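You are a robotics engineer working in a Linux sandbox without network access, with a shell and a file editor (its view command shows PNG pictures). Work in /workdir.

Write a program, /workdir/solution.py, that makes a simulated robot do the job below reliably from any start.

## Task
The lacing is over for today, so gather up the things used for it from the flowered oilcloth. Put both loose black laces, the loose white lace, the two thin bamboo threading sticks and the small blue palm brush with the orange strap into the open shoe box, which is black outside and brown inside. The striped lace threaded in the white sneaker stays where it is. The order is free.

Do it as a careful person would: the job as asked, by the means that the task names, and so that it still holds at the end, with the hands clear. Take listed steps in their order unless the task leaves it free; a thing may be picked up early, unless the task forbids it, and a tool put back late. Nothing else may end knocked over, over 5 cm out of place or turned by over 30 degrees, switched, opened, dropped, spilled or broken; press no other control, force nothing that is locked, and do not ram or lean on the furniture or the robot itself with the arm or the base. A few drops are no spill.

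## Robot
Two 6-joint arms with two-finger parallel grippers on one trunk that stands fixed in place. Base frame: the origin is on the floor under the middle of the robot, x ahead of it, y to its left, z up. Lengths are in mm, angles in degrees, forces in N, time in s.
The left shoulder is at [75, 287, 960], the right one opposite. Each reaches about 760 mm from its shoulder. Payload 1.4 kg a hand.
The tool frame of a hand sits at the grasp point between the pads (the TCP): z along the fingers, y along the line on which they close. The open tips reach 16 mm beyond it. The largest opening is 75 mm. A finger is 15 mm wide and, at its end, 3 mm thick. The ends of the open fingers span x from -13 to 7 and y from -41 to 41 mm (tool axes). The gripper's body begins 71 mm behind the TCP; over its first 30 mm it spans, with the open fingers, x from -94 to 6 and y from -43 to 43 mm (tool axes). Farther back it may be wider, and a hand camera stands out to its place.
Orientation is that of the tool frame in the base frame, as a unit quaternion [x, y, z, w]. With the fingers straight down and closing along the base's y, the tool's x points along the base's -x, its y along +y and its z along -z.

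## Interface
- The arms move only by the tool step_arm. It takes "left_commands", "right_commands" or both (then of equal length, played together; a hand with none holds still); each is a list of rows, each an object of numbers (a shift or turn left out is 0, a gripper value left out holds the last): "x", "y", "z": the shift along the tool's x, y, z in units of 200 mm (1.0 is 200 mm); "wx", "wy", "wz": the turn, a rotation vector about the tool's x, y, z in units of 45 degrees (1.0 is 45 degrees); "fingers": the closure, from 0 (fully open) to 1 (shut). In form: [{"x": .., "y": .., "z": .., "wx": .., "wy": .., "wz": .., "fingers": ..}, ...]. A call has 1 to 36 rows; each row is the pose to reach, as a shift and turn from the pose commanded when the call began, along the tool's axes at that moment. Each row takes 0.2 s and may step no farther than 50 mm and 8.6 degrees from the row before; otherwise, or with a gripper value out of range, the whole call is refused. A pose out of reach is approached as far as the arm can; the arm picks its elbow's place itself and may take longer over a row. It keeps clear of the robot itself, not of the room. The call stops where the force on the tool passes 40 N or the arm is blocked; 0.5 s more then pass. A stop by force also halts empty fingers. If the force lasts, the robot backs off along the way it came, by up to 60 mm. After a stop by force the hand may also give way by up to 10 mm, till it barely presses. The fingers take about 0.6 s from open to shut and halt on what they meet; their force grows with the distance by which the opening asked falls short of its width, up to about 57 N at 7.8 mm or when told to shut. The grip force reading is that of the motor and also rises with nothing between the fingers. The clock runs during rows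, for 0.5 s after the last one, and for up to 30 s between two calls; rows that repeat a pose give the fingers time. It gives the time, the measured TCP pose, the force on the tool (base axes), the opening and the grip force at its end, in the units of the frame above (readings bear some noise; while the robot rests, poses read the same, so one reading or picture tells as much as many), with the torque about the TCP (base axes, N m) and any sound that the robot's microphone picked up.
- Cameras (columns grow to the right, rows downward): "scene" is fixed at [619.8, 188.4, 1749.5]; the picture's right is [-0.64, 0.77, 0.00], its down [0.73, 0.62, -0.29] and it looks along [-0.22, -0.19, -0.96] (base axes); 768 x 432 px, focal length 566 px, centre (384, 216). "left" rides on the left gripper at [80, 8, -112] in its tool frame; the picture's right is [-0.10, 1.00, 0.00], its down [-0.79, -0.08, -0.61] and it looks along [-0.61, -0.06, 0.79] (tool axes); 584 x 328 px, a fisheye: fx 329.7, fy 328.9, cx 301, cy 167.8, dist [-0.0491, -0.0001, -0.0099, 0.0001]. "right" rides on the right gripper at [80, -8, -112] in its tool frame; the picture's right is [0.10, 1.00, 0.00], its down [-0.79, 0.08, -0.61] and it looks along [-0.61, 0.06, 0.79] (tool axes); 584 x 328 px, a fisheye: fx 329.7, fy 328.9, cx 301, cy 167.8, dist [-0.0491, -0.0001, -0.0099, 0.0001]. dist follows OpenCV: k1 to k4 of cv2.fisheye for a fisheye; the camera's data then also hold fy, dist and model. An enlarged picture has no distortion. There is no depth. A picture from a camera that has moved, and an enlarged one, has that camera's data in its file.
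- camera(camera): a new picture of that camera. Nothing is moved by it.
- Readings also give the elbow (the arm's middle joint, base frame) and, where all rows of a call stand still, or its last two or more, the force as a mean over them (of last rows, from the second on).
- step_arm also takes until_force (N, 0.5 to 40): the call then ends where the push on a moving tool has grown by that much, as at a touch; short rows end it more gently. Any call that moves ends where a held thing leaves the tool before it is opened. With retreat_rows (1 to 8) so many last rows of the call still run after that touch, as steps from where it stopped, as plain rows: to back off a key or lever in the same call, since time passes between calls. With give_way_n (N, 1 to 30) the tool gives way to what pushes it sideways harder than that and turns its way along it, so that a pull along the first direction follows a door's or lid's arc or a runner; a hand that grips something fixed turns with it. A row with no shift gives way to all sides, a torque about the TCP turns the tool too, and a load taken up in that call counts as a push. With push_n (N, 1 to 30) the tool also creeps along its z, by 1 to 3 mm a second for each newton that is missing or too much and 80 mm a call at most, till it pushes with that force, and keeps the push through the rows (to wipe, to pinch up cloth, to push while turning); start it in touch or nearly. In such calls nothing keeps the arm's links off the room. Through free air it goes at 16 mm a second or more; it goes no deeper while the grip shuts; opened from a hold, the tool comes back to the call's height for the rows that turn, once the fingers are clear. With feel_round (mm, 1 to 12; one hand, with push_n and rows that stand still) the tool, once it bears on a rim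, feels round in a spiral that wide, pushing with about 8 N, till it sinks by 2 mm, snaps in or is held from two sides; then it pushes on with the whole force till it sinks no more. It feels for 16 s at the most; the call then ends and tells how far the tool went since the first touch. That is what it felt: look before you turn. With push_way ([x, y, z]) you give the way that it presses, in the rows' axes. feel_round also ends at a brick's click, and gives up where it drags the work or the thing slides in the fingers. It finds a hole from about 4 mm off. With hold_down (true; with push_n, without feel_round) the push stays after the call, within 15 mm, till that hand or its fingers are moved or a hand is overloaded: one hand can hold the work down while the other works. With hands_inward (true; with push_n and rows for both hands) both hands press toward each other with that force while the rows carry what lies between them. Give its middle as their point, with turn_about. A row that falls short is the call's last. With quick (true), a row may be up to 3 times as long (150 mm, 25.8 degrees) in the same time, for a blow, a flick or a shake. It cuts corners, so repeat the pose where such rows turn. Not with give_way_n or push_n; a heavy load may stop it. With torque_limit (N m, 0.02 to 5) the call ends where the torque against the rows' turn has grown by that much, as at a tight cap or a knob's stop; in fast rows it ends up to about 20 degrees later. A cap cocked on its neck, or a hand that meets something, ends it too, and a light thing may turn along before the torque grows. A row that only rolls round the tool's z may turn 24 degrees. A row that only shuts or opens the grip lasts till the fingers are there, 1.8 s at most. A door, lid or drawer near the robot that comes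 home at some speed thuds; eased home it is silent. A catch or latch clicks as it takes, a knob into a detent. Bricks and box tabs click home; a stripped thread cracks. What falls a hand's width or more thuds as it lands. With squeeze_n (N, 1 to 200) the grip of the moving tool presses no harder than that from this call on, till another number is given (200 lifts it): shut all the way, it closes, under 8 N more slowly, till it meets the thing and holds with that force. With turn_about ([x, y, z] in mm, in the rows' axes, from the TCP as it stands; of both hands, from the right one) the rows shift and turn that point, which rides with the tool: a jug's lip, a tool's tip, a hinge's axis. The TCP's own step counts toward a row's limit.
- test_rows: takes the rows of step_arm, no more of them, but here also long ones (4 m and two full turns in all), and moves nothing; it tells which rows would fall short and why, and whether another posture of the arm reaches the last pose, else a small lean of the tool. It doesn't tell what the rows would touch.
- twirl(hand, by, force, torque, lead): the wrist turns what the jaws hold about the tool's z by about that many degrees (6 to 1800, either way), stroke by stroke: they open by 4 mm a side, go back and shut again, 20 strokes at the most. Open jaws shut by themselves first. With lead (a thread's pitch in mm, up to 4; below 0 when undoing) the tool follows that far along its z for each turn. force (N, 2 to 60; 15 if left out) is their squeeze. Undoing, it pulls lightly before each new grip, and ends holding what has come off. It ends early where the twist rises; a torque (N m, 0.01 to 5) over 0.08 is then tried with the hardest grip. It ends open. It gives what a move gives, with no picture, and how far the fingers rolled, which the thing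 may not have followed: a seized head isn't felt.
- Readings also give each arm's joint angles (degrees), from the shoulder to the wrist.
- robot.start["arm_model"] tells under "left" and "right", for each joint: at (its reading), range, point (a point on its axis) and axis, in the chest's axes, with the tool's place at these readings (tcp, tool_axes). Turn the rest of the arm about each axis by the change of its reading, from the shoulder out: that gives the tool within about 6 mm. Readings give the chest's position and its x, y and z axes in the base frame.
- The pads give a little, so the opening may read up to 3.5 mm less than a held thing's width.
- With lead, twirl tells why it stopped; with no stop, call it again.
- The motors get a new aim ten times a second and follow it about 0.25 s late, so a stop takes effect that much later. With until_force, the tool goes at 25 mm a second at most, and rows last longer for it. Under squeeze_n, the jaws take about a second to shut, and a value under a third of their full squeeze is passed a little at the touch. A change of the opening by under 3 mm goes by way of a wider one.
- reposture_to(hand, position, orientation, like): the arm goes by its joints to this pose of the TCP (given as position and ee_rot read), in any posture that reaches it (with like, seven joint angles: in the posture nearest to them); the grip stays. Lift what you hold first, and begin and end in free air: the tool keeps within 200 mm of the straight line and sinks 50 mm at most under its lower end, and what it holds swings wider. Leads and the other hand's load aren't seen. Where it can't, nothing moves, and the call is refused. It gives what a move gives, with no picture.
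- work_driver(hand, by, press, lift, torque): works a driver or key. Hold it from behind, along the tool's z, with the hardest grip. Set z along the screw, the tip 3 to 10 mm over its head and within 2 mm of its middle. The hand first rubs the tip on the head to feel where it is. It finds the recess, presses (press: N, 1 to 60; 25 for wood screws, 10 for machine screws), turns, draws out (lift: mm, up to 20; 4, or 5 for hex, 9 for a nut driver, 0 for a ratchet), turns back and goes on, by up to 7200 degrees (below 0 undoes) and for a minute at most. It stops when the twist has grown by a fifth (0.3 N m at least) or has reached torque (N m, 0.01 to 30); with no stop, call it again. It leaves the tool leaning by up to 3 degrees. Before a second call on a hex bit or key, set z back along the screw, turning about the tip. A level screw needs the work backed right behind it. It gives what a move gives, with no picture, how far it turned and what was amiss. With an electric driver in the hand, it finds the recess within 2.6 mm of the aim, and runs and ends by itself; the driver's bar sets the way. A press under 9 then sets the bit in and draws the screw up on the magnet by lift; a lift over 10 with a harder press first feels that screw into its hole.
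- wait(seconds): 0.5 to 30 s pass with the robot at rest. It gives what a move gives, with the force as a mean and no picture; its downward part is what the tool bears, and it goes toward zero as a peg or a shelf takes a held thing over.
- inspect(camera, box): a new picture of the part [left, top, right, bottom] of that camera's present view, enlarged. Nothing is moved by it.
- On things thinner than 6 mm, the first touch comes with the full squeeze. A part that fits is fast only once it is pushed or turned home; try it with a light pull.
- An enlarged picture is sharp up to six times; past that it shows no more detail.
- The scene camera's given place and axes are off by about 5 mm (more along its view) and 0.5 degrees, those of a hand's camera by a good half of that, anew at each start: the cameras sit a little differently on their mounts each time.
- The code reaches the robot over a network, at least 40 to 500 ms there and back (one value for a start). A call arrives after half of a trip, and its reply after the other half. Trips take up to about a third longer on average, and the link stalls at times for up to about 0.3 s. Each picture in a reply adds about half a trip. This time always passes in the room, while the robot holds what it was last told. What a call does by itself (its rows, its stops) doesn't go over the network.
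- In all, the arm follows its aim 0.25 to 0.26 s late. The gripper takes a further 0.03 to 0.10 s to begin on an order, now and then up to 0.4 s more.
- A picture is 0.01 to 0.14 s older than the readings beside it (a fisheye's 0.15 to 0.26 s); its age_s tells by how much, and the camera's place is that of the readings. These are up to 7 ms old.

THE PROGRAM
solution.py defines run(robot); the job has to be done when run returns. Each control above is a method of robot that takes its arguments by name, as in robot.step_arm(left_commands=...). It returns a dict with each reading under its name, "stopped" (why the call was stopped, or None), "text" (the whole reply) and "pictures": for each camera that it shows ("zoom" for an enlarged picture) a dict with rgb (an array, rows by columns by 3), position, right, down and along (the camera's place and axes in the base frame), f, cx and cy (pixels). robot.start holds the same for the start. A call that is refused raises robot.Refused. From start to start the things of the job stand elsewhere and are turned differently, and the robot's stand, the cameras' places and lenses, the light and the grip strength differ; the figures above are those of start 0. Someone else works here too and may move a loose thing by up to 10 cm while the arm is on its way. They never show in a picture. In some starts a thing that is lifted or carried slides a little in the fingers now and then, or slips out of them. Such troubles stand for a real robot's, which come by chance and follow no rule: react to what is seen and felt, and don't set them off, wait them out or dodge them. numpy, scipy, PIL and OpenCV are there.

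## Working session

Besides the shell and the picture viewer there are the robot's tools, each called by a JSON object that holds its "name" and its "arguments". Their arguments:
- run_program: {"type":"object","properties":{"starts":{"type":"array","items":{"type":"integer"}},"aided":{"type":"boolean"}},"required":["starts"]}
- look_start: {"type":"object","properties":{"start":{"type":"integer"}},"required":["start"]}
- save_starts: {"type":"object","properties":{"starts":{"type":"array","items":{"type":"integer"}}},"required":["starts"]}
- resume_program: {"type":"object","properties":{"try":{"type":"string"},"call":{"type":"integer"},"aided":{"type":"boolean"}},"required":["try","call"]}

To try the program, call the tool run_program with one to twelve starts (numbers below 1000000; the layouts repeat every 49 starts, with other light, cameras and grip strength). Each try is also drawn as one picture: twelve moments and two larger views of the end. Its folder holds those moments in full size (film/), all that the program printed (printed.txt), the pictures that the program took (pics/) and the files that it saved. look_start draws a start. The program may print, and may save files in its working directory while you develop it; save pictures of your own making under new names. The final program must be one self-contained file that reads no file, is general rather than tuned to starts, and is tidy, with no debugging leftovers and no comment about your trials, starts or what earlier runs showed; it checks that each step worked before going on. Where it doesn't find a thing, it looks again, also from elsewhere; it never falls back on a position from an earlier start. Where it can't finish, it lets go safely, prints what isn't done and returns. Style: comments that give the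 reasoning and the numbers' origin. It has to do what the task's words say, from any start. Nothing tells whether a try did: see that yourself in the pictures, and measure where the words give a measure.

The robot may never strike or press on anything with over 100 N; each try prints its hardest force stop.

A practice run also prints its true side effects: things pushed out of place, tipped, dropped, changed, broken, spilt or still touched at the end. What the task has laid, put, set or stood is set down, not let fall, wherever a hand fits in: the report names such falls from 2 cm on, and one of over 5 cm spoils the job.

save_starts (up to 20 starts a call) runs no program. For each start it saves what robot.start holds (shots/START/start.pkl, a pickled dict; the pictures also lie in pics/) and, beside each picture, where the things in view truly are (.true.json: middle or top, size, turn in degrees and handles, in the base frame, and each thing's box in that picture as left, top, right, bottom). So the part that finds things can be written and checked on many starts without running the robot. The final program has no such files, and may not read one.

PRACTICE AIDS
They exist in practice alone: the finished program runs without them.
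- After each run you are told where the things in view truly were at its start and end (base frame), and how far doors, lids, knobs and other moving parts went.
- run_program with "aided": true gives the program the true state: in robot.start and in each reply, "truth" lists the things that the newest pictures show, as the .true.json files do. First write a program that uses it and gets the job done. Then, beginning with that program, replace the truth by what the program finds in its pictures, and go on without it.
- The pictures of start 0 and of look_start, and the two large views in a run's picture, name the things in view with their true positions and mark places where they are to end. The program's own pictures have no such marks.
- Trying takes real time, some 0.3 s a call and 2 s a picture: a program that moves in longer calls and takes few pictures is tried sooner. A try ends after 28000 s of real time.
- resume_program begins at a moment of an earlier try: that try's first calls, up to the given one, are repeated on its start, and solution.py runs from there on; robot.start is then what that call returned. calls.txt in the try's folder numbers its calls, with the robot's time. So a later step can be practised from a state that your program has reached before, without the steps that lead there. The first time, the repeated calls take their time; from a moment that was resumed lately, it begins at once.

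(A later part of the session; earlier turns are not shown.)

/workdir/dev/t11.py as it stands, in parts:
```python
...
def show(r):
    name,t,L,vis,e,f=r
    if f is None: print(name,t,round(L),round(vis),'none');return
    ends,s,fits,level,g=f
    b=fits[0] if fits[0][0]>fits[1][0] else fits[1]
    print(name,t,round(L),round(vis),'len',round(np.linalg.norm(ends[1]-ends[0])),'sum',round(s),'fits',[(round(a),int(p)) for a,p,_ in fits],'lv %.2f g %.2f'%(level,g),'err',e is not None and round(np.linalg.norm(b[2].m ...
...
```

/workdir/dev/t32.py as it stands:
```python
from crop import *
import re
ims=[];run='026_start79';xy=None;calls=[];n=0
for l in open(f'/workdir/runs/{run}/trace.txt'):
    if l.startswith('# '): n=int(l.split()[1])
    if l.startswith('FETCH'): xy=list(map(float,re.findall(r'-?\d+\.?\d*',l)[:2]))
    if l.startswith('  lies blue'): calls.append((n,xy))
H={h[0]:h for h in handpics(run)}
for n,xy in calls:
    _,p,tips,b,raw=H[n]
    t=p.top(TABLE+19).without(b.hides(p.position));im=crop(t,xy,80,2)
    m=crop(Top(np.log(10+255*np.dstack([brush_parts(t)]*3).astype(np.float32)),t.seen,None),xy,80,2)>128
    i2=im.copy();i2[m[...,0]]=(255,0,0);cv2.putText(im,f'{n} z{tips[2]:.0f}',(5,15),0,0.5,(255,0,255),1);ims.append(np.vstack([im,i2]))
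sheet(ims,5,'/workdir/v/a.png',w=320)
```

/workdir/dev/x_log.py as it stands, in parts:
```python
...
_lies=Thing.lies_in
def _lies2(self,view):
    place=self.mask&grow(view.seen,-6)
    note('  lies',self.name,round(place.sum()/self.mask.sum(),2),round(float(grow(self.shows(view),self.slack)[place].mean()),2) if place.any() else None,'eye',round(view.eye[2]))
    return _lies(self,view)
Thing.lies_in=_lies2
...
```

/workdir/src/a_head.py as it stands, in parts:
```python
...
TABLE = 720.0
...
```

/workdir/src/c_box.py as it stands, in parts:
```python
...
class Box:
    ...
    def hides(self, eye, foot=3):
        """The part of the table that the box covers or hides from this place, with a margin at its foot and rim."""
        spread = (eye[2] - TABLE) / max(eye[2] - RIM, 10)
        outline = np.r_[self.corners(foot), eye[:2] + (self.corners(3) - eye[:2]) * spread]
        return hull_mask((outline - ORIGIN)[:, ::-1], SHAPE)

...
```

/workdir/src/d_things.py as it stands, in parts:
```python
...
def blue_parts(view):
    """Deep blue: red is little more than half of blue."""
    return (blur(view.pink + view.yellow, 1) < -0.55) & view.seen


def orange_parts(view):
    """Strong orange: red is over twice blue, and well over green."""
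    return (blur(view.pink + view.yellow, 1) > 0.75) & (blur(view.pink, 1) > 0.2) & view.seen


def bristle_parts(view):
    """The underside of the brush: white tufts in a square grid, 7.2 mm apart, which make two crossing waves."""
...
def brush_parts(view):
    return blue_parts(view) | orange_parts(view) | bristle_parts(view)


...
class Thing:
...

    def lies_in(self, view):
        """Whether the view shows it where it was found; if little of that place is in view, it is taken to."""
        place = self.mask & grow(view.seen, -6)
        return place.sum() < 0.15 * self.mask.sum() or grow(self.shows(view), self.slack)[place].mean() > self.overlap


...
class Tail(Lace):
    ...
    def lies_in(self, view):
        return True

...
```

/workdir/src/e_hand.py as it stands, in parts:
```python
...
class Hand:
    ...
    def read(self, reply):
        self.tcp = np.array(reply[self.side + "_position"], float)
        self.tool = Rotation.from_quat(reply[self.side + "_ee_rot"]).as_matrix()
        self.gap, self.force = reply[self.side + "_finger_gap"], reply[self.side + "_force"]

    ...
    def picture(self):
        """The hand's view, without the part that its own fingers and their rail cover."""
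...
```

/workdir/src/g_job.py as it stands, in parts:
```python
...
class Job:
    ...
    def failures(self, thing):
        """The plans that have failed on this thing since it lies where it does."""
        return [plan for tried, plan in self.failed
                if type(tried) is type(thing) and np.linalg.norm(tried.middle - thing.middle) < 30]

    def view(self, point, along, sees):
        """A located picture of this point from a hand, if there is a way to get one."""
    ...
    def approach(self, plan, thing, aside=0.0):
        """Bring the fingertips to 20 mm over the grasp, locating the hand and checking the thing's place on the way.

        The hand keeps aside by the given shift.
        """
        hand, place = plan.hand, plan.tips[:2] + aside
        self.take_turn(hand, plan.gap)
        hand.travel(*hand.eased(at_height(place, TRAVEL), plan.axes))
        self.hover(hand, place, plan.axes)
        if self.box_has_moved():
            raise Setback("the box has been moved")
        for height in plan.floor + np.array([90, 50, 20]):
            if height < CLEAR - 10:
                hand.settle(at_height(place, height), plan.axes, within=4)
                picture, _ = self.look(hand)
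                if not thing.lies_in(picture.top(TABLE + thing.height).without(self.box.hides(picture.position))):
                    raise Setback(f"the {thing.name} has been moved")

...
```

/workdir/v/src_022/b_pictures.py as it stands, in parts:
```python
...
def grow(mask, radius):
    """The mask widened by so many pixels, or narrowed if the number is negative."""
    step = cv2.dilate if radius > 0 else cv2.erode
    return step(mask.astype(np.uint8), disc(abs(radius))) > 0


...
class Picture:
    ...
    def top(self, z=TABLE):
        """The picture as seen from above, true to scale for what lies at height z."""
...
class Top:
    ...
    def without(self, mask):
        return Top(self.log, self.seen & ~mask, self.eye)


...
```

View /workdir/v/a.png

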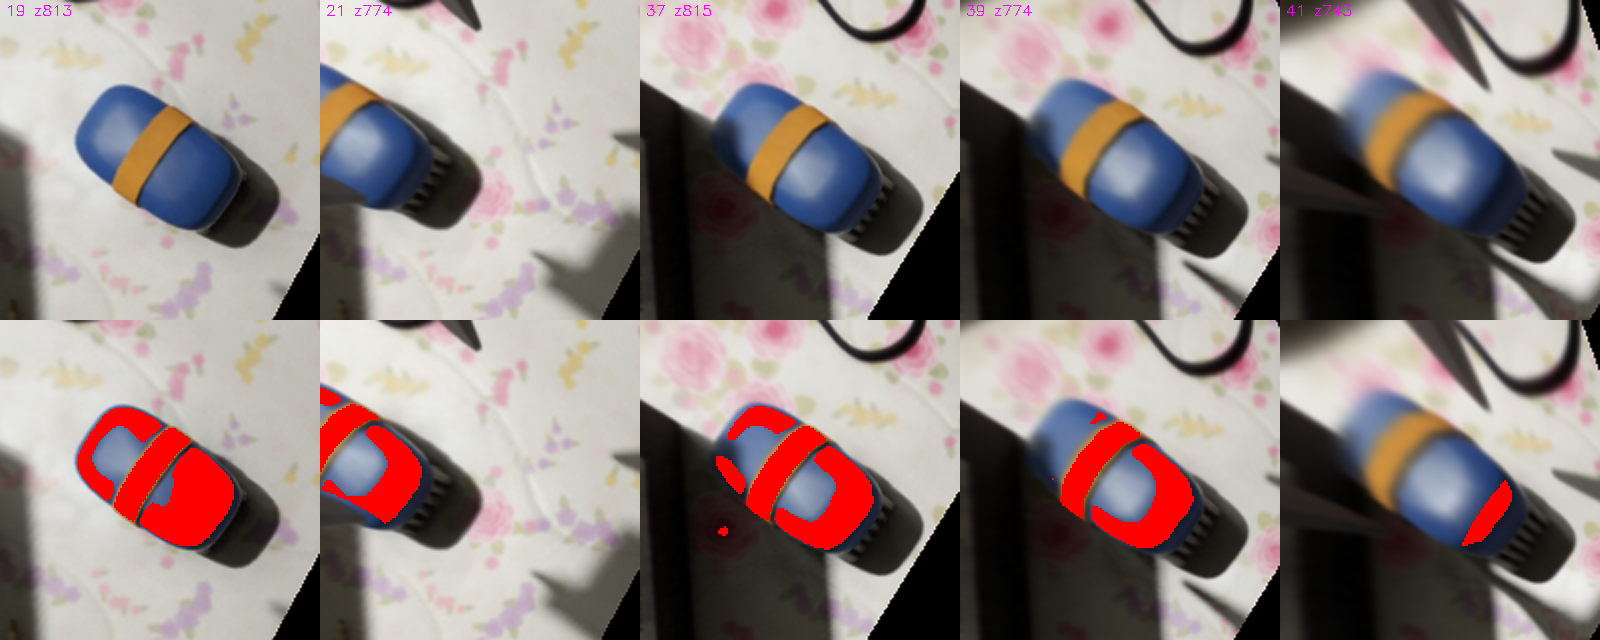

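```bash
cd /workdir; python3 - <<'E'
def sub(f,a,b):
    s=open(f).read(); assert s.count(a)==1,(f,a,s.count(a)); open(f,'w').write(s.replace(a,b))
sub('src/d_things.py','''    return blue_parts(view) | orange_parts(view) | bristle_parts(view)
''','''    """Glare on its glossy back leaves holes of up to 35 mm in the blue, which are closed."""
    return grow(grow(blue_parts(view) | orange_parts(view) | bristle_parts(view), 18), -18)
''')
sub('src/d_things.py','''    def lies_in(self, view):
        """Whether the view shows it where it was found; if little of that place is in view, it is taken to."""
        place = self.mask & grow(view.seen, -6)
        return place.sum() < 0.15 * self.mask.sum() or grow(self.shows(view), self.slack)[place].mean() > self.overlap
''','''    def lies_in(self, view, tries):
        """Whether the view shows it where it was found; if little of that place is in view, it is taken to.

        The more often it has turned up in this same place, the less of it has to show.
        """
        place = self.mask & grow(view.seen, -6)
        return (place.sum() < 0.15 * self.mask.sum()
                or grow(self.shows(view), self.slack)[place].mean() > self.overlap * 0.85 ** (tries - 1))
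''')
sub('src/d_things.py','''    def lies_in(self, view):
        return True''','''    def lies_in(self, view, tries):
        return True''')
sub('src/g_job.py','''                if not thing.lies_in(picture.top(TABLE + thing.height).without(self.box.hides(picture.position))):
''','''                view = picture.top(TABLE + thing.height).without(self.box.hides(picture.position))
                if not thing.lies_in(view, len(self.failures(thing))):
''')
sub('dev/x_log.py','def _lies2(self,view):','def _lies2(self,view,tries):')
sub('dev/x_log.py','return _lies(self,view)','return _lies(self,view,tries)')
E
cd dev; python3 t32.py; python3 build.py; awk 'length>120{print FILENAME": "FNR": "length}' ../src/*.py; grep -c 'note(' ../src/*.py
```

```text
../src/d_things.py: 196: 123
../src/d_things.py: 222: 121
../src/d_things.py: 224: 121
../src/d_things.py: 368: 122
../src/e_hand.py: 152: 125
../src/g_job.py: 69: 160
../src/g_job.py: 146: 123
../src/g_job.py: 170: 121
../src/g_job.py: 172: 124
../src/a_head.py:0
../src/b_pictures.py:0
../src/c_box.py:1
../src/d_things.py:0
../src/e_hand.py:0
../src/f_plans.py:0
../src/g_job.py:15
```

View /workdir/v/a.png

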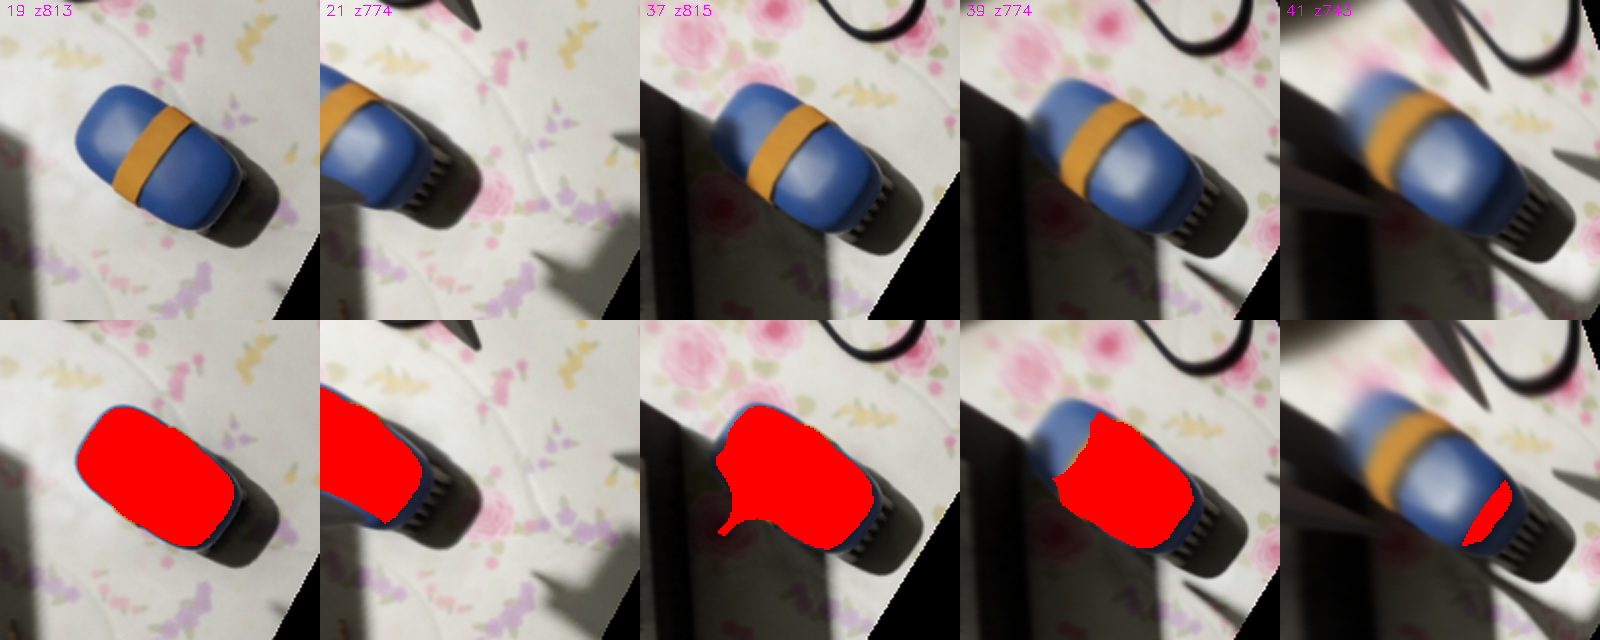

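```bash
cd /workdir/dev 2>/dev/null && ls && cat build.py; ls /workdir; wc -l /workdir/dev/src/*.py /workdir/src/*.py 2>/dev/null
```

```text
base.py
build.py
core.py
crop.py
data.py
ends.py
fake.py
geo.py
inbox.py
layout.py
loc0.py
locset.py
mosaic.py
runpics.py
seq.py
sheet.py
sinks.py
stickset.py
summ.sh
t1.py
t10.py
t11.py
t12.py
t13.py
t14.py
t15.py
t16.py
t17.py
t18.py
t19.py
t2.py
t20.py
t21.py
t22.py
t23.py
t24.py
t25.py
t26.py
t27.py
t28.py
t29.py
t3.py
t30.py
t31.py
t32.py
t4.py
t5.py
t6.py
t7.py
t8.py
t9.py
views.py
x_body.py
x_collect.py
x_exp1.py
x_exp2.py
x_log.py
x_pic.py
x_pinch.py
import glob,sys
src=''.join(open(f).read() for f in sorted(glob.glob('/workdir/src/*.py')))
for extra in sys.argv[1:]: src+='\n'+open(extra).read()
open('/workdir/solution.py','w').write(src.rstrip()+'\n')
dev
pics
runs
shots
solution.py
src
start0
v
   74 /workdir/src/a_head.py
  157 /workdir/src/b_pictures.py
  100 /workdir/src/c_box.py
  372 /workdir/src/d_things.py
  274 /workdir/src/e_hand.py
  134 /workdir/src/f_plans.py
  394 /workdir/src/g_job.py
 1505 total
```

```bash
cd /workdir && cat src/a_head.py src/b_pictures.py src/c_box.py
```

```text
"""Gather the laces, the threading sticks and the palm brush into the shoe box.

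The scene camera gives a map of the oilcloth, and all places are reckoned in that map. The
arms' readings are off by millimetres and degrees, so before each grasp the hand's camera is
located against the cloth's flowers, and the thing is found anew in that same picture.
Lengths are in mm and angles in degrees.
"""
from contextlib import suppress

import cv2
import numpy as np
from scipy import ndimage
from scipy.optimize import least_squares, minimize
from scipy.spatial.transform import Rotation

# The sizes of the furniture and of the things, as measured on them.
TABLE = 720.0
CLOTH_SIZE = (530, 690)
RIM = TABLE + 116
BOX_HALF = np.array([155.5, 95.5])
WALL = 3.0
BRUSH_SIZE = (82.0, 50.0, 29.0)
STICK_LENGTHS = (170, 115)
CORD = 4.0  # the thickness of a stick, and nearly that of a lace

# The map has a pixel a millimetre, rows along x and columns along y, and covers the arms' reach.
ORIGIN = np.array([170.0, -480.0])
SHAPE = (680, 960)
GRID = np.dstack(np.indices(SHAPE)).astype(np.float32) + ORIGIN.astype(np.float32)

# Heights of the fingertips: just clear of the rim, and clear of it even with the worst reading (25 mm off).
CLEAR = RIM + 35
TRAVEL = RIM + 65

PLATE = np.array([165.0, 850.0])  # x and z of the upper front edge of the robot's plate, as test_rows finds it
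OPENING = 75.0
TIP = np.array([1.0, 0.0, 16.0])  # the middle of the fingers' ends in the tool frame
CAMERA = np.array([80.0, 0.0, -112.0])
UP = np.array([0.0, 0.0, 1.0])
DOWN = np.diag([-1.0, 1.0, -1.0])  # the tool's axes with the fingers straight down


class Setback(Exception):
    """A step did not work; the job goes on with a new look."""


def heading(angle):
    angle = np.radians(angle)
    return np.stack([np.cos(angle), np.sin(angle)], -1)


def bearing(vector):
    return np.degrees(np.arctan2(vector[..., 1], vector[..., 0]))


def wrap(angle, period=360):
    return (angle + period / 2) % period - period / 2


def at_height(xy, z):
    xy = np.asarray(xy, float)
    return np.concatenate([xy, np.broadcast_to(np.asarray(z, float)[..., None], xy.shape[:-1] + (1,))], -1)


def combinations(*values):
    """All combinations of the values, as one flat array for each."""
    return [grid.ravel() for grid in np.meshgrid(*values, indexing="ij")]


def tool_axes(yaw, pitch, lean=0.0):
    """Fingers down, then pitched forward about the closing line, leant so that this line slopes, and yawed."""
    angles = np.stack(np.broadcast_arrays(yaw, lean, -np.asarray(pitch)), -1)
    return Rotation.from_euler("ZXY", angles, degrees=True).as_matrix() @ DOWN


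# ---------------------------------------------------------------- pictures

def blur(image, sigma):
    return cv2.GaussianBlur(image.astype(np.float32), (0, 0), sigma).reshape(image.shape)


def disc(radius):
    return cv2.getStructuringElement(cv2.MORPH_ELLIPSE, (2 * radius + 1,) * 2)


def grow(mask, radius):
    """The mask widened by so many pixels, or narrowed if the number is negative."""
    step = cv2.dilate if radius > 0 else cv2.erode
    return step(mask.astype(np.uint8), disc(abs(radius))) > 0


def hull_mask(pixels, shape):
    """The convex hull of points given as (column, row)."""
    mask = np.zeros(shape, np.uint8)
    cv2.fillConvexPoly(mask, cv2.convexHull(np.clip(np.round(pixels), -9999, 9999).astype(np.int32)), 1)
    return mask > 0


def sample(image, xy):
    """A map's values at points of the base frame; 0 off the map."""
    return ndimage.map_coordinates(image, np.moveaxis(xy - ORIGIN, -1, 0), np.float32, order=1)


def blobs(mask, least):
    """The mask's connected parts with at least so many pixels, the largest first."""
    _, labels, stats, _ = cv2.connectedComponentsWithStats(mask.astype(np.uint8))
    areas = stats[1:, cv2.CC_STAT_AREA]
    return [labels == k + 1 for k in np.argsort(-areas) if areas[k] >= least]


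class Picture:
    """An enlarged picture, which is free of distortion, with its camera's place."""

    def __init__(self, data):
        # In logarithms, shade and exposure shift all channels alike; the 10 tames the grain in the dark.
        self.log = np.log(data["rgb"].astype(np.float32) + 10)
        self.usable = np.ones(self.log.shape[:2], bool)
        self.position = np.array(data["position"], float)
        self.axes = Rotation.from_matrix(np.c_[data["right"], data["down"], data["along"]]).as_matrix()
        self.lens = np.array([[data["f"], 0, data["cx"] - 0.5], [0, data["f"], data["cy"] - 0.5], [0, 0, 1]])

    def project(self, points):
        rays = (points - self.position) @ self.axes @ self.lens.T
        return rays[..., :2] / np.maximum(rays[..., 2:], 1.0)

    def top(self, z=TABLE):
        """The picture as seen from above, true to scale for what lies at height z."""
        plane = self.axes.T @ np.c_[[0, 1, 0], [1, 0, 0], at_height(ORIGIN, z) - self.position]
        flags = cv2.INTER_LINEAR | cv2.WARP_INVERSE_MAP
        pixels_a_mm = self.lens[0, 0] / max(self.position[2] - z, 50)
        log = blur(self.log, max(0.4 * pixels_a_mm, 0.5))
        log, usable = (cv2.warpPerspective(image, self.lens @ plane, SHAPE[::-1], flags=flags)
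                       for image in (log, self.usable.astype(np.float32)))
        # Beyond 60 degrees from the vertical a picture is too much foreshortened.
        offset = GRID - self.position[:2].astype(np.float32)
        steep = cv2.magnitude(offset[..., 0], offset[..., 1]) < 1.75 * (self.position[2] - z)
        ahead = offset @ self.axes[:2, 2] + (z - self.position[2]) * self.axes[2, 2] > 0
        return Top(log, (usable > 0.99) & steep & ahead, self.position.copy())


class Top:
    """A view from above: log colours, where they are known, and the place they were seen from."""

    def __init__(self, log, seen, eye):
        self.log, self.seen, self.eye = log, seen, eye
        self.light = log.mean(2)
        self.pink = log[..., 0] - log[..., 1]
        self.yellow = log[..., 1] - log[..., 2]

    def smooth(self, image, sigma):
        return blur(image * self.seen, sigma) / (blur(self.seen, sigma) + 1e-4)

    def pattern(self):
        """The cloth's print: colour detail of 1 to 6 mm, which shade and colour cast leave alone."""
        return np.dstack([(self.smooth(c, 1) - self.smooth(c, 6)) * self.seen for c in (self.pink, self.yellow)])

    def without(self, mask):
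        return Top(self.log, self.seen & ~mask, self.eye)


def stitch(pictures, z):
    """One view from overlapping tiles; each has its own exposure, so they are faded into each other."""
    total, weights = 0, 1e-6
    for picture in pictures:
        top = picture.top(z)
        weight = np.minimum(cv2.distanceTransform(top.seen.astype(np.uint8), cv2.DIST_L2, 3), 25) ** 2
        total, weights = total + top.log * weight[..., None], weights + weight
    return Top(total / weights[..., None], weights > 0.5, pictures[0].position)


def match_patches(view, pattern, reach):
    """Pairs of places: where 36 mm patches of the view seem to lie, and where the map has them."""
    own, half, found = view.pattern(), 18, []
    whole = cv2.blur(view.seen.astype(np.float32), (2 * half + 1,) * 2) > 0.9
    edge = half + reach
    step = int(np.clip(np.sqrt(whole.sum() / 200), 8, 24))
    for i, j in np.argwhere(whole[edge:-edge:step, edge:-edge:step]) * step + edge:
        patch = own[i - half:i + half + 1, j - half:j + half + 1]
        if patch.std() < 0.006:  # bare cloth
            continue
        fit = cv2.matchTemplate(pattern[i - edge:i + edge + 1, j - edge:j + edge + 1], patch, cv2.TM_CCOEFF_NORMED)
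        a, b = np.unravel_index(fit.argmax(), fit.shape)
        if fit[a, b] > 0.55 and 0 < min(a, b) and max(a, b) < 2 * reach:
            peak = [0.5 * (low - high) / (low + high - 2 * mid - 1e-9)
                    for low, mid, high in (fit[a - 1:a + 2, b], fit[a, b - 1:b + 2])]
            found.append([(i, j), (i + a - reach + peak[0], j + b - reach + peak[1])])
    return np.reshape(found, (-1, 2, 2)) + ORIGIN


def locate(picture, tcp, error, pattern, box, again):
    """Fit the hand's pose error (a shift, and a turn about the TCP) so that its picture falls on the map.

    Returns the error, or None if too few patches agree; the picture's camera is corrected by it, or
    by the error known before. `again` says that this error was found nearby, in the same attitude.
    """
    position, axes, known = picture.position, picture.axes, error
    doubt = np.repeat([2, 0.4] if again else [10, 3], 3)

    def correct(error):
        turn = Rotation.from_rotvec(error[3:], degrees=True).as_matrix()
        picture.position, picture.axes = tcp + error[:3] + turn @ (position - tcp), turn @ axes

    def misses(error):
        correct(error)
        ways = rays @ picture.axes.T
        return (picture.position + ways * (TABLE - picture.position[2]) / ways[:, 2:])[:, :2] - pairs[:, 1]

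    def cost(error):
        # Misses beyond the scale count little, as they are wrong matches. The patches overlap, so together they
        # are good to about 0.15 mm, however many they are; the known error settles what they leave open.
        miss = misses(error).ravel()
        tamed = np.sign(miss) * scale * np.sqrt(np.log1p((miss / scale) ** 2))
        return np.r_[tamed / (0.15 * np.sqrt(len(pairs))), (error - known) / doubt]

    # 6 degrees at 250 mm plus both cameras' errors make up to 45 mm; each round narrows the search.
    for reach, scales in ((45, (8, 3, 1)), (10, (2, 0.7)), (4, (0.7,))):
        correct(error)
        view = picture.top().without(box.hides(picture.position))
        # The brush stands up to 29 mm over the cloth, so it shows in another place than in the map.
        pairs = match_patches(view.without(grow(blue_parts(view) | orange_parts(view), 6)), pattern, reach)
        if len(pairs) < 8:
            break
        rays = (at_height(pairs[:, 0], TABLE) - picture.position) @ picture.axes
        for scale in scales:
            error = least_squares(cost, error).x
    else:
        agree = np.linalg.norm(misses(error), axis=1) < 1.2
        if agree.sum() >= 20 and agree.mean() > 0.5 and np.all(np.abs(error - known) < 4 * doubt):
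            return error
    correct(known)
    return None

# ---------------------------------------------------------------- the box

class Box:
    def __init__(self, centre, yaw):
        self.centre, self.yaw = np.array(centre, float), yaw
        self.axes = heading(np.array([yaw, yaw + 90]))

    def place(self, local):
        return self.centre + local @ self.axes

    def corners(self, margin=0.0):
        return self.place((BOX_HALF + margin) * [[1, 1], [1, -1], [-1, -1], [-1, 1]])

    def outside(self, xy):
        """The distance from the walls' outer faces, negative within them."""
        beyond = np.abs((xy - self.centre) @ self.axes.T) - BOX_HALF
        return np.linalg.norm(np.maximum(beyond, 0), axis=-1) + np.minimum(beyond.max(-1), 0)

    def clearance(self, points, inside):
        """The least distance to the walls, for sets of points that come down inside or outside them."""
        level = self.outside(points[..., :2])
        level, above = -level - WALL if inside else level, points[..., 2] - RIM
        return np.where((level > 0) & (above > 0), np.hypot(level, above), np.maximum(level, above)).min(-1)

    def hides(self, eye, foot=3):
        """The part of the table that the box covers or hides from this place, with a margin at its foot and rim."""
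        spread = (eye[2] - TABLE) / max(eye[2] - RIM, 10)
        outline = np.r_[self.corners(foot), eye[:2] + (self.corners(3) - eye[:2]) * spread]
        return hull_mask((outline - ORIGIN)[:, ::-1], SHAPE)

    def walls(self):
        """For each wall: the ends of its inner face, and the heading that leads out through it."""
        corners = self.corners(-WALL)
        return [(corners[[k, (k + 1) % 4]], self.yaw - 90 * k) for k in range(4)]


class RimView:
    """The scene at the rim's height, where the box's brown inside is a rectangle of known size."""

    def __init__(self, view):
        brown = view.pink + view.yellow
        brown = np.where(view.seen, brown - np.median(brown[view.seen]), 0)
        self.brown, self.light, self.seen = blur(np.clip(brown, -0.2, 0.6), 1.2), blur(view.light, 1.2), view.seen

    def support(self, box):
        """The share of the rim that shows: as a step in brightness where it is lit, and in colour where it is not."""
        normals = np.repeat([[1, 0], [-1, 0], [0, 1], [0, -1]], 40, axis=0)
        edge = (normals + np.tile(np.linspace(-0.92, 0.92, 40), 4)[:, None] * np.abs(normals[:, ::-1])) * BOX_HALF
        places = box.place(edge + np.array([-3.5, 1.5])[:, None, None] * normals)
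        brown, light = sample(self.brown, places), sample(self.light, places)
        step = np.maximum(brown[0] - brown[1], 0) / 0.3 + np.abs(light[0] - light[1]) * (brown[0] > brown[1] - 0.05)
        return (np.tanh(step) * (sample(self.seen, places[1]) > 0.99)).mean()

    def find_box(self):
        small = cv2.resize(self.brown, None, fx=0.25, fy=0.25, interpolation=cv2.INTER_AREA)
        offsets = (np.dstack(np.indices((101, 101))) - 50) * 4.0
        guesses = []
        for yaw in range(0, 180, 4):
            level = Box((0, 0), yaw).outside(offsets)
            inner, outer = (-18 < level) & (level < 0), (0 < level) & (level < 12)
            fit = cv2.filter2D(small, -1, (inner / inner.sum() - outer / outer.sum()).astype(np.float32))
            guesses.append((fit.max(), *(ORIGIN + 4 * np.array(np.unravel_index(fit.argmax(), fit.shape)) + 1.5), yaw))

        def refine(start):
            simplex = start + np.r_[np.zeros((1, 3)), np.diag([4, 4, 1.5])]
            pose = minimize(lambda pose: -self.support(Box(pose[:2], pose[2])), start, method="Nelder-Mead",
                            options={"initial_simplex": simplex, "xatol": 0.05}).x
            return Box(pose[:2], pose[2])

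        box = max((refine(np.array(guess[1:])) for guess in sorted(guesses)[-6:]), key=self.support)
        # An arm may hide up to half of the outline.
        return box if self.support(box) > 0.45 else None


def strands_at_rim(view, ends, outward):
    """Where, in a view at the rim's height, grey or white strands run up to a wall's edge across the brown inside."""
    # The last 7 mm are left out, as the next wall's pale edge shows there.
    line = np.linspace(*ends, int(np.linalg.norm(ends[1] - ends[0])))[7:-7]
    depths = np.arange(-9.0, 16)
    places = line[:, None] - depths[:, None] * heading(outward)
    known = (sample(view.seen, places) > 0.99).all(1)
    if known.sum() < 60:
        return np.zeros((0, 2))
    line = line[known]
    brown, light = (sample(view.smooth(image, 0.7), places[known]) for image in (view.pink + view.yellow, view.light))
    # The rim and the laces are neutral, which takes out the camera's colour cast; lit cardboard is 0.2 browner.
    brown -= np.percentile(np.median(brown, 0), 10)
    # The wall's edge is the straight line along which the brown begins, mostly within 2 mm of the strip's 8th mm.
    rows, tinged = np.arange(len(line)), np.clip(brown, 0, 0.2)
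    edges = np.linspace(*combinations(np.arange(2, 18), np.arange(2, 18)), len(line)).T.round().astype(int)
    steps = tinged[rows, edges + 1] - tinged[rows, edges - 1] - 0.01 * np.maximum(np.abs(edges - 8) - 2, 0)
    edge = edges[steps.mean(1).argmax()]
    brown, light = (ndimage.uniform_filter1d(strip[rows, edge + 3], 2) for strip in (brown, light))
    brown_beside, light_beside = (ndimage.grey_closing(profile, 41) for profile in (brown, light))
    note('   rim', round(outward), edge[[0, -1]], round(float((brown / np.maximum(brown_beside, 0.1)).min()), 2))
    # A sunlit patch on a shaded wall is paler too, but still brown. Overexposed cardboard loses its colour,
    # but then a black strand is much darker.
    grey = brown < np.minimum(0.45 * brown_beside, 0.2)
    return line[np.where(brown_beside > 0.12, grey, light < light_beside - 0.6)]
```

```bash
cd /workdir && cat src/d_things.py
```

```text
# ---------------------------------------------------------------- the things on the cloth

def usual(view, image, size):
    """The median of the surroundings: what the bare cloth looks like there, in light or shade."""
    known = view.seen.astype(np.uint8)
    if not known.any():
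        return image
    nearest = ndimage.distance_transform_edt(known[::4, ::4] == 0, return_distances=False, return_indices=True)
    small = ndimage.median_filter(cv2.blur(image, (3, 3))[::4, ::4][tuple(nearest)], size // 8 * 2 + 1)
    return cv2.resize(small, SHAPE[::-1], interpolation=cv2.INTER_LINEAR)


def find_cloth(view, box):
    """The oilcloth: the rectangle round the chain of pink flowers that surrounds the box."""
    pattern = view.pattern()
    bright = view.smooth(view.light, 4) > np.percentile(view.light[view.seen], 90) - 0.7
    flowers = grow(grow((pattern[..., 0] > 0.025) & (pattern[..., 1] < 0.005) & bright & grow(view.seen, -4), -1), 1)
    chain = blobs(grow(flowers, 40) | (box.outside(GRID) < 60), 1)[0]
    places = GRID[flowers & chain]
    # Pink things beside the table may lengthen the chain, so only the fullest stretch of the cloth's size counts.
    for axis, size in enumerate(CLOTH_SIZE):
        values = np.sort(places[:, axis])
        low = values[np.argmax(np.searchsorted(values, values + size) - np.arange(len(values)))]
        places = places[(places[:, axis] >= low) & (places[:, axis] < low + size)]
    return ((GRID >= places.min(0) - 4) & (GRID <= places.max(0) + 4)).all(2)


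def find_sneaker(view):
    """The sneaker's surroundings: 160 mm round its eyelets, the only strong yellow on the table."""
    strong = (blur(view.yellow, 0.7) > 0.8) & (np.abs(blur(view.pink, 0.7)) < 0.15) & view.seen
    strong &= view.light > usual(view, view.light, 72) - 1
    for group in blobs(grow(strong, 20), 1)[:1]:
        if len(blobs(strong & group, 10)) >= 3:
            return np.linalg.norm(GRID - GRID[strong & group].mean(0), axis=2) < 160
    return np.zeros(SHAPE, bool)


def sneaker_parts(view, sneaker):
    """What must not be gripped there: the shoe's middle, its dark lines, and the free end of its lace."""
    parts = grow(sneaker, -50)
    for bunch in bunches(black_cords(view), 30):
        # A single strand shows under 1500 pixels, and a hank over 2300.
        if (bunch & sneaker).any() and (bunch & ~sneaker).sum() < 1900:
            parts |= grow(bunch, 7)
    return parts


def blue_parts(view):
    """Deep blue: red is little more than half of blue."""
    return (blur(view.pink + view.yellow, 1) < -0.55) & view.seen


def orange_parts(view):
    """Strong orange: red is over twice blue, and well over green."""
    return (blur(view.pink + view.yellow, 1) > 0.75) & (blur(view.pink, 1) > 0.2) & view.seen


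def bristle_parts(view):
    """The underside of the brush: white tufts in a square grid, 7.2 mm apart, which make two crossing waves."""
    detail, waves = (view.light - view.smooth(view.light, 3)) * view.seen, []
    for yaw in range(0, 180, 10):
        phase = GRID @ (heading(yaw) * 2 * np.pi / 7.2).astype(np.float32)
        waves.append(cv2.magnitude(*(blur(detail * wave(phase), 5) for wave in (np.cos, np.sin))))
    # The tufts cover 3000 pixels with waves of 0.2 and more; crossing laces pass 0.09 on 300 pixels at most.
    return np.any([np.zeros(SHAPE, bool)] + blobs(np.minimum(waves[:9], waves[9:]).max(0) > 0.09, 700), 0)


def brush_parts(view):
    """Glare on its glossy back leaves holes of up to 35 mm in the blue, which are closed."""
    return grow(grow(blue_parts(view) | orange_parts(view) | bristle_parts(view), 18), -18)


def yellow_parts(view):
    yellow = view.smooth(view.yellow, 1)
    return (cv2.morphologyEx(yellow, cv2.MORPH_TOPHAT, disc(5)) > 0.06) & view.seen


def white_cords(view):
    """White lace: thin lines that are lighter than their own shadows, and bluer than the cream cloth."""
    pink, warm = blur(view.pink, 1), blur(view.pink + view.yellow, 1)
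    # The print's lilacs are bluer too, but they are also pinker.
    cool = (usual(view, warm, 72) - warm > 0.03) & (pink - usual(view, pink, 72) < 0.015)
    raised = cv2.morphologyEx(blur(view.light, 0.7), cv2.MORPH_TOPHAT, disc(4)) > 0.12
    pale = view.light > usual(view, view.light, 72) - 0.6
    return cool & raised & pale & grow(view.seen, -4) & ~grow(blue_parts(view), 6)


def black_cords(view):
    """Black lace: lines and bundles under 19 mm wide with less than 0.4 of the light beside them, or 0.55 in shade."""
    light = np.where(view.seen, blur(view.light, 0.7), 0).astype(np.float32)
    beside = cv2.morphologyEx(light, cv2.MORPH_CLOSE, disc(9))
    dark = beside - light > np.interp(beside, [4, 5], [0.6, 0.9])
    # Shade on the cloth is warmer than the cloth, and the lace is not.
    warm = blur(view.pink + view.yellow, 1)
    return dark & view.seen & (warm < usual(view, warm, 72) + 0.2) & ~grow(blue_parts(view), 6)


def bunches(cords, least):
    """Cord pixels in groups that hang together, each of at least so many pixels, the largest first."""
    groups = [cords & blob for blob in blobs(grow(cords, 3), least)]
    return sorted((group for group in groups if group.sum() >= least), key=np.sum, reverse=True)


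def distance_to_line(points, ends):
    way = ends[1] - ends[0]
    share = np.clip((points - ends[0]) @ way / (way @ way), 0, 1)
    return np.linalg.norm(points - ends[0] - share[..., None] * way, axis=-1)


class Thing:
    """Something that goes into the box; each kind sets the figures that differ."""

    height = 3.0  # above the table, of what the cameras see of it
    slack, overlap = 3, 0.75  # it still lies there if this share of it shows within so many mm
    floor, margin = TABLE, 5.0  # the height of the fingertips at the grasp, and the hand's least distance to the box
    squeeze, press = 200, 0.0  # the full grip; and how much lower the hand aims while the fingers close
    held = (0.8, 40.0)  # what the opening may read with it between the fingers
    enough = 70.0  # the length that has to show for a try, if no view shows it whole
    release = OPENING
    hang, trail = 15.0, 0.0  # how far it may reach below the fingertips; and how far a loose strand may
    most_lean = 12.5  # leant farther, the upper finger passes over it
    rest = 7.0  # how high over the box's floor it is let go; the located hand may be 5 mm lower than it seems
    bulk = 8.0  # what it costs to bring the fingers down on it, once it lies in the box

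    def __init__(self, mask):
        self.mask, self.points = mask, GRID[mask].astype(float)
        self.middle = self.points.mean(0)
        self.placings = []  # the plans that were tried for setting it down

    def outline(self, grip):
        """Points round it as it lies, from where it is gripped."""
        return cv2.convexHull(self.points.astype(np.float32))[:, 0] - grip

    def fouls(self, others, place, yaw, gap):
        """The cost of this grip if the fingers would close on something else as well."""
        span = place + np.linspace(-gap / 2 - 8, gap / 2 + 8, 30)[:, None, None] * heading(yaw + 90)
        return 50 * sample(others, span + np.array([[-10], [0], [10]]) * heading(yaw)).max()

    def lies_in(self, view, tries):
        """Whether the view shows it where it was found; if little of that place is in view, it is taken to.

        The more often it has turned up in this same place, the less of it has to show.
        """
        place = self.mask & grow(view.seen, -6)
        return (place.sum() < 0.15 * self.mask.sum()
                or grow(self.shows(view), self.slack)[place].mean() > self.overlap * 0.85 ** (tries - 1))


class Brush(Thing):
    name, shows = "blue palm brush", staticmethod(brush_parts)
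    height, held, most_lean = 19.0, (22.0, 66.0), 17.5
    bulk = 120.0  # what is let go on top of it falls 3 cm

    def __init__(self, mask):
        super().__init__(mask)
        spread, axes = np.linalg.eigh(np.cov(self.points.T))
        # An oval's length is 3.8 times its points' deviation along it.
        self.yaw, (self.width, self.length) = bearing(axes[:, 1]), 3.8 * np.sqrt(spread)
        self.whole = abs(self.length - BRUSH_SIZE[0]) < 12 and abs(self.width - BRUSH_SIZE[1]) < 9

    def grips(self, others):
        """Rows of x, y, yaw, opening and cost. It is longer than the opening, so it is taken more or less across."""
        found = []
        for shift, turn in zip(*combinations(np.arange(-20, 21, 10), np.arange(-30, 31, 10))):
            place, side = self.middle + shift * heading(self.yaw), heading(self.yaw + turn + 90)
            # Up to the brush's height a finger is some 24 mm wide, and it needs 5 mm of room to come down.
            across = (self.points - place)[np.abs((self.points - place) @ heading(self.yaw + turn)) < 12] @ side
            if np.ptp(across) < OPENING - 10:
                middle = place + side * (across.min() + across.max()) / 2
                cost = 1.2 * (abs(turn) + abs(shift)) + self.fouls(others, middle, self.yaw + turn, OPENING)
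                found.append([*middle, self.yaw + turn, OPENING, cost])
        return np.reshape(found, (-1, 5))


class Stick(Thing):
    name, shows = "bamboo stick", staticmethod(yellow_parts)
    height, width, held, enough, release, hang = CORD / 2, CORD, (1.8, 9.0), 85.0, 24.0, 50.0
    squeeze = 20  # the full grip can shoot it out from the fingertips
    bulk = 60.0  # lying on laces, it flips if a finger presses on its end

    def __init__(self, ends, reach, score):
        """It shows between the ends; hidden or lying over yellow print, it may go on as far as the reach."""
        super().__init__(distance_to_line(GRID, ends) < 1.5)
        self.ends, self.reach, self.score = ends, reach, score
        self.yaw, self.length = bearing(ends[1] - ends[0]), np.linalg.norm(ends[1] - ends[0])
        self.middle = np.r_[ends, reach].mean(0)
        self.whole = score > 55 and np.linalg.norm(reach[1] - reach[0]) < STICK_LENGTHS[0] + 45

    def outline(self, grip):
        return self.reach - grip

    def grips(self, others):
        """It weighs so little that it can be taken off its middle, where that keeps the hand from the box."""
        places = [(self.middle + shift * heading(self.yaw), abs(shift) / 2) for shift in (-24, -12, 0, 12, 24)]
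        return np.array([[*place, self.yaw, 18, cost + self.fouls(others, place, self.yaw, 18)] for place, cost in places])


class Lace(Thing):
    whole, yaw, slack, overlap, hang = True, 0.0, 6, 0.6, 150.0
    rest = 16.0  # by then most of it lies on the floor
    squeeze = 20  # a harder pinch squeezes strands out from between the pads
    press = 4.0  # a slightly tilted hand has to follow the cloth as it closes, or it loses the lowest strand

    def outline(self, grip):
        """Its loops droop when it is lifted, which draws them in."""
        return 0.8 * super().outline(grip)

    def grips(self, others):
        """Pinches across all strands near its middle, so that it hangs short, with the fingertips on free cloth."""
        own, ticks = blur(self.mask, 1), np.arange(-130.0, 131, 2)
        others, corners, found = grow(others & ~grow(self.mask, 4), 3), super().outline(0), []
        for yaw in range(0, 180, 15):
            places = self.middle + ticks[:, None, None] * heading(yaw) + ticks[:, None] * heading(yaw + 90)
            cords, foreign = (cv2.blur(sample(image, places), (1, 9)) for image in (own, others))
            farthest = np.linalg.norm(places[:, :, None] - corners, axis=-1).max(-1)
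            options = []
            for gap in (35, 48, 61, OPENING):
                beyond = np.abs(np.arange(-70, 71, 2)) - gap / 2
                # A strand makes two samples across. The weights are mm of hanging length.
                caught = ndimage.convolve1d(cords, (beyond < -4) / 2, mode="constant")
                missed = ndimage.convolve1d(cords, np.interp(beyond, [-7, -3, 8, 30], [0, 0.5, 0.5, 0]), mode="constant")
                fouled = ndimage.convolve1d(foreign, (beyond < 8) / 2, mode="constant")
                cost = farthest + 25 * missed + 60 * fouled - 10 * np.minimum(caught, 4) + 0.1 * gap + 999 * (caught < 1)
                options.append((cost, gap))
            for cost, gap in options:
                best = (cost == ndimage.minimum_filter(cost, 9)) & (cost < min(cost.min() + 40, 900))
                found += [[*place, yaw, gap, value] for place, value in zip(places[best], cost[best])]
        found = np.reshape(found, (-1, 5))
        return found[np.argsort(found[:, 4])[:80]]


class WhiteLace(Lace):
    name, shows = "white lace", staticmethod(white_cords)
    height = 8.0


class BlackLace(Lace):
    name, shows = "black lace", staticmethod(black_cords)
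    release = 55.0
    trail = 400.0  # a strand that escapes the pinch frees a whole turn of the hank


class Tail(Lace):
    """A strand that hangs over the rim. It is pinched just outside the wall, where it is still at the rim's height."""

    name, release, trail = "lace over the rim", 55.0, BlackLace.trail
    floor, margin, press, most_lean = RIM - 12, 1.5, 0.0, 5.0

    def __init__(self, place, outward):
        super().__init__(np.linalg.norm(GRID - place, axis=2) < 40)
        self.outward = outward

    def lies_in(self, view, tries):
        return True

    def grips(self, _):
        """The fingers close along the wall, as near to it as they fit; a slanting strand may need a shifted try."""
        return np.array([[*self.middle + out * heading(self.outward) + shift * heading(self.outward + 90),
                          self.outward, OPENING, 2 * out + abs(shift) / 2]
                         for out in np.arange(10, 25, 2) for shift in (-22, 0, 22)])


def find_brushes(view):
    """Blue blobs of about the brush's size with the orange strap across them, or its bristles if it lies upturned."""
    blue, orange, bristles, found = blue_parts(view), orange_parts(view), bristle_parts(view), []
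    for blob in blobs(grow(grow(blue | bristles, 10), -10), 600):
        body = grow(grow((blue | orange | bristles) & grow(blob, 3), -1), 1)
        if (body & bristles).any() or (body & orange).sum() > 60 and (body & blue).sum() > 300:
            found.append(Brush(hull_mask(np.argwhere(body)[:, ::-1], SHAPE)))
    return [brush for brush in found if brush.length < BRUSH_SIZE[0] + 25]


def find_white_laces(view):
    """The coil shows 1600 pixels and more; glints along edges make under 600."""
    return [WhiteLace(bunch) for bunch in bunches(white_cords(view), 900)[:1]]


def find_black_laces(view):
    """A hank shows about 3000 pixels, and the free end of the sneaker's lace under 1500."""
    laces = []
    for bunch in bunches(black_cords(view), 1600):
        points = GRID[bunch]
        # One hank shows up to 4400 pixels and spans 200 mm; two that are overexposed show hardly more.
        if len(points) < (3600 if cv2.minEnclosingCircle(points)[1] > 120 else 5000):
            laces.append(BlackLace(bunch))
            continue
        # Two hanks that touch are parted into two compact halves, starting along their longest extent.
        way = np.linalg.eigh(np.cov(points.T))[1][:, 1]
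        first = (points - points.mean(0)) @ way < 0
        for _ in range(10):
            distances = [np.linalg.norm(points - points[part].mean(0), axis=1) for part in (first, ~first)]
            first = distances[0] < distances[1]
        for part in (first, ~first):
            mask = np.zeros(SHAPE, bool)
            mask[bunch] = part
            laces.append(BlackLace(bunches(mask, 1)[0]))
    return laces


def yellow_ridge(strips):
    """For rows of yellowness and light across lines: how much yellower each place is than 5 mm to both sides.

    A step in brightness, as at the table's edge, has a yellow fringe of up to 0.1, which is taken off. In warm
    light a dark lace looks yellow too, but it is 1.4 darker than the cloth, and a stick with its shadow only 0.9.
    """
    yellow, light = strips[..., 0], strips[..., 1]
    left, right = np.roll(light, 7, -1), np.roll(light, -7, -1)
    ridge = yellow - np.maximum(np.roll(yellow, 5, -1), np.roll(yellow, -5, -1))
    darkest = ndimage.minimum_filter1d(light, 5)
    return (ridge - 0.07 * np.minimum(np.abs(left - right), 1.2)) * (darkest > np.minimum(left, right) - 1.15)


def trace_stick(layers, middle, yaw):
    """Fit a line to the ridge near this guess; gives the stick on it, if there is one."""
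    along, across, first, last = np.arange(-200.0, 201), np.arange(-20.0, 21), 165, 236
    for _ in range(3):
        way, side = heading(yaw), heading(yaw + 90)
        places = middle + along[:, None, None] * way + across[:, None] * side
        strips = cv2.blur(np.dstack([sample(layer, places) for layer in layers]), (1, 3))
        known = strips[:, 20, 2] > 0.99
        ridge = yellow_ridge(strips)[:, 19:22].max(1) * known
        # The ridge is 0.1 high where the picture is overexposed, and elsewhere 0.16 or more.
        level = np.clip(np.percentile(ridge[first:last], 75), 0.08, 0.16)
        # A ridge speaks for the stick, and a line no yellower than the cloth against it. A printed leaf says nothing.
        excess = strips[:, 19:22, 0].max(1) - ndimage.median_filter(np.percentile(strips[..., 0], 40, axis=1), 41)
        signs = (np.clip(2 * ridge / level - 0.5, 0, 1) - 2 * np.clip(2 - 3 * excess / level, 0, 1) - 0.1) * known
        total = np.r_[0, np.cumsum(signs)]
        last = np.argmax(total - np.minimum.accumulate(total))
        first = last - np.argmin(total[last::-1])
        if total[last] - total[first] < 30:
            return None
        core = strips[first:last, 17:24, 0]
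        weights = np.maximum(core - core.mean(1, keepdims=True), 0) + 1e-6
        offsets = weights @ across[17:24] / weights.sum(1)
        slope, shift = np.polyfit(along[first:last], offsets, 1, w=np.maximum(signs[first:last], 0.01))
        line = middle + along[:, None] * way + (shift + slope * along[:, None]) * side
        ends = line[[first, last - 1]]
        middle, yaw, half = ends.mean(0), bearing(ends[1] - ends[0]), (last - first) // 2
        first, last = 200 - half, 200 + half
    # Each way in which a stick of either length could lie there, with the signs summed over it.
    spans = np.array([(start, start + length) for length in STICK_LENGTHS for start in range(401 - length)])
    sums = total[spans[:, 1]] - total[spans[:, 0]]
    likely = spans[sums > sums.max() - 12]
    return Stick(ends, line[[likely.min(), likely.max()]], sums.max()) if sums.max() > 45 else None


def find_sticks(view):
    """Straight yellow lines; the print's yellow leaves are shorter than 35 mm."""
    if view.seen.sum() < 500:
        return []
    layers = [np.where(view.seen, view.smooth(image, 1), view.smooth(image, 4)) for image in (view.yellow, view.light)]
    layers.append(view.seen.astype(np.float32))
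    places = GRID[view.seen]
    centre = (places.min(0) + places.max(0)) / 2
    half = int(np.linalg.norm(np.ptp(places, axis=0)) / 2) + 1
    stack, guesses = np.dstack(layers).astype(np.float32), []
    for yaw in range(0, 180, 3):
        way, side = heading(yaw), heading(yaw + 90)
        corner = centre - half * (way + side)
        turned = cv2.warpAffine(stack, np.c_[side, 2 * way, corner - ORIGIN][::-1], (2 * half, half),
                                flags=cv2.INTER_LINEAR | cv2.WARP_INVERSE_MAP)
        ridge = np.clip(yellow_ridge(cv2.blur(turned, (1, 3))) / 0.08, -0.1, 1) * (turned[..., 2] > 0.99)
        score = cv2.blur(ridge, (1, 35))
        peaks = (score > 0.5) & (score == cv2.dilate(score, np.ones((31, 11))))
        guesses += [(corner + 2 * i * way + j * side, yaw) for i, j in np.argwhere(peaks)]
    sticks = []
    for stick in sorted(filter(None, (trace_stick(layers, *guess) for guess in guesses)), key=lambda stick: -stick.score):
        # Leaves in line with the end of a real stick make a false one that shares this end.
        if all((distance_to_line(stick.points, other.ends) < 4).mean() < 0.2 for other in sticks):
            sticks.append(stick)
    return sticks
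```

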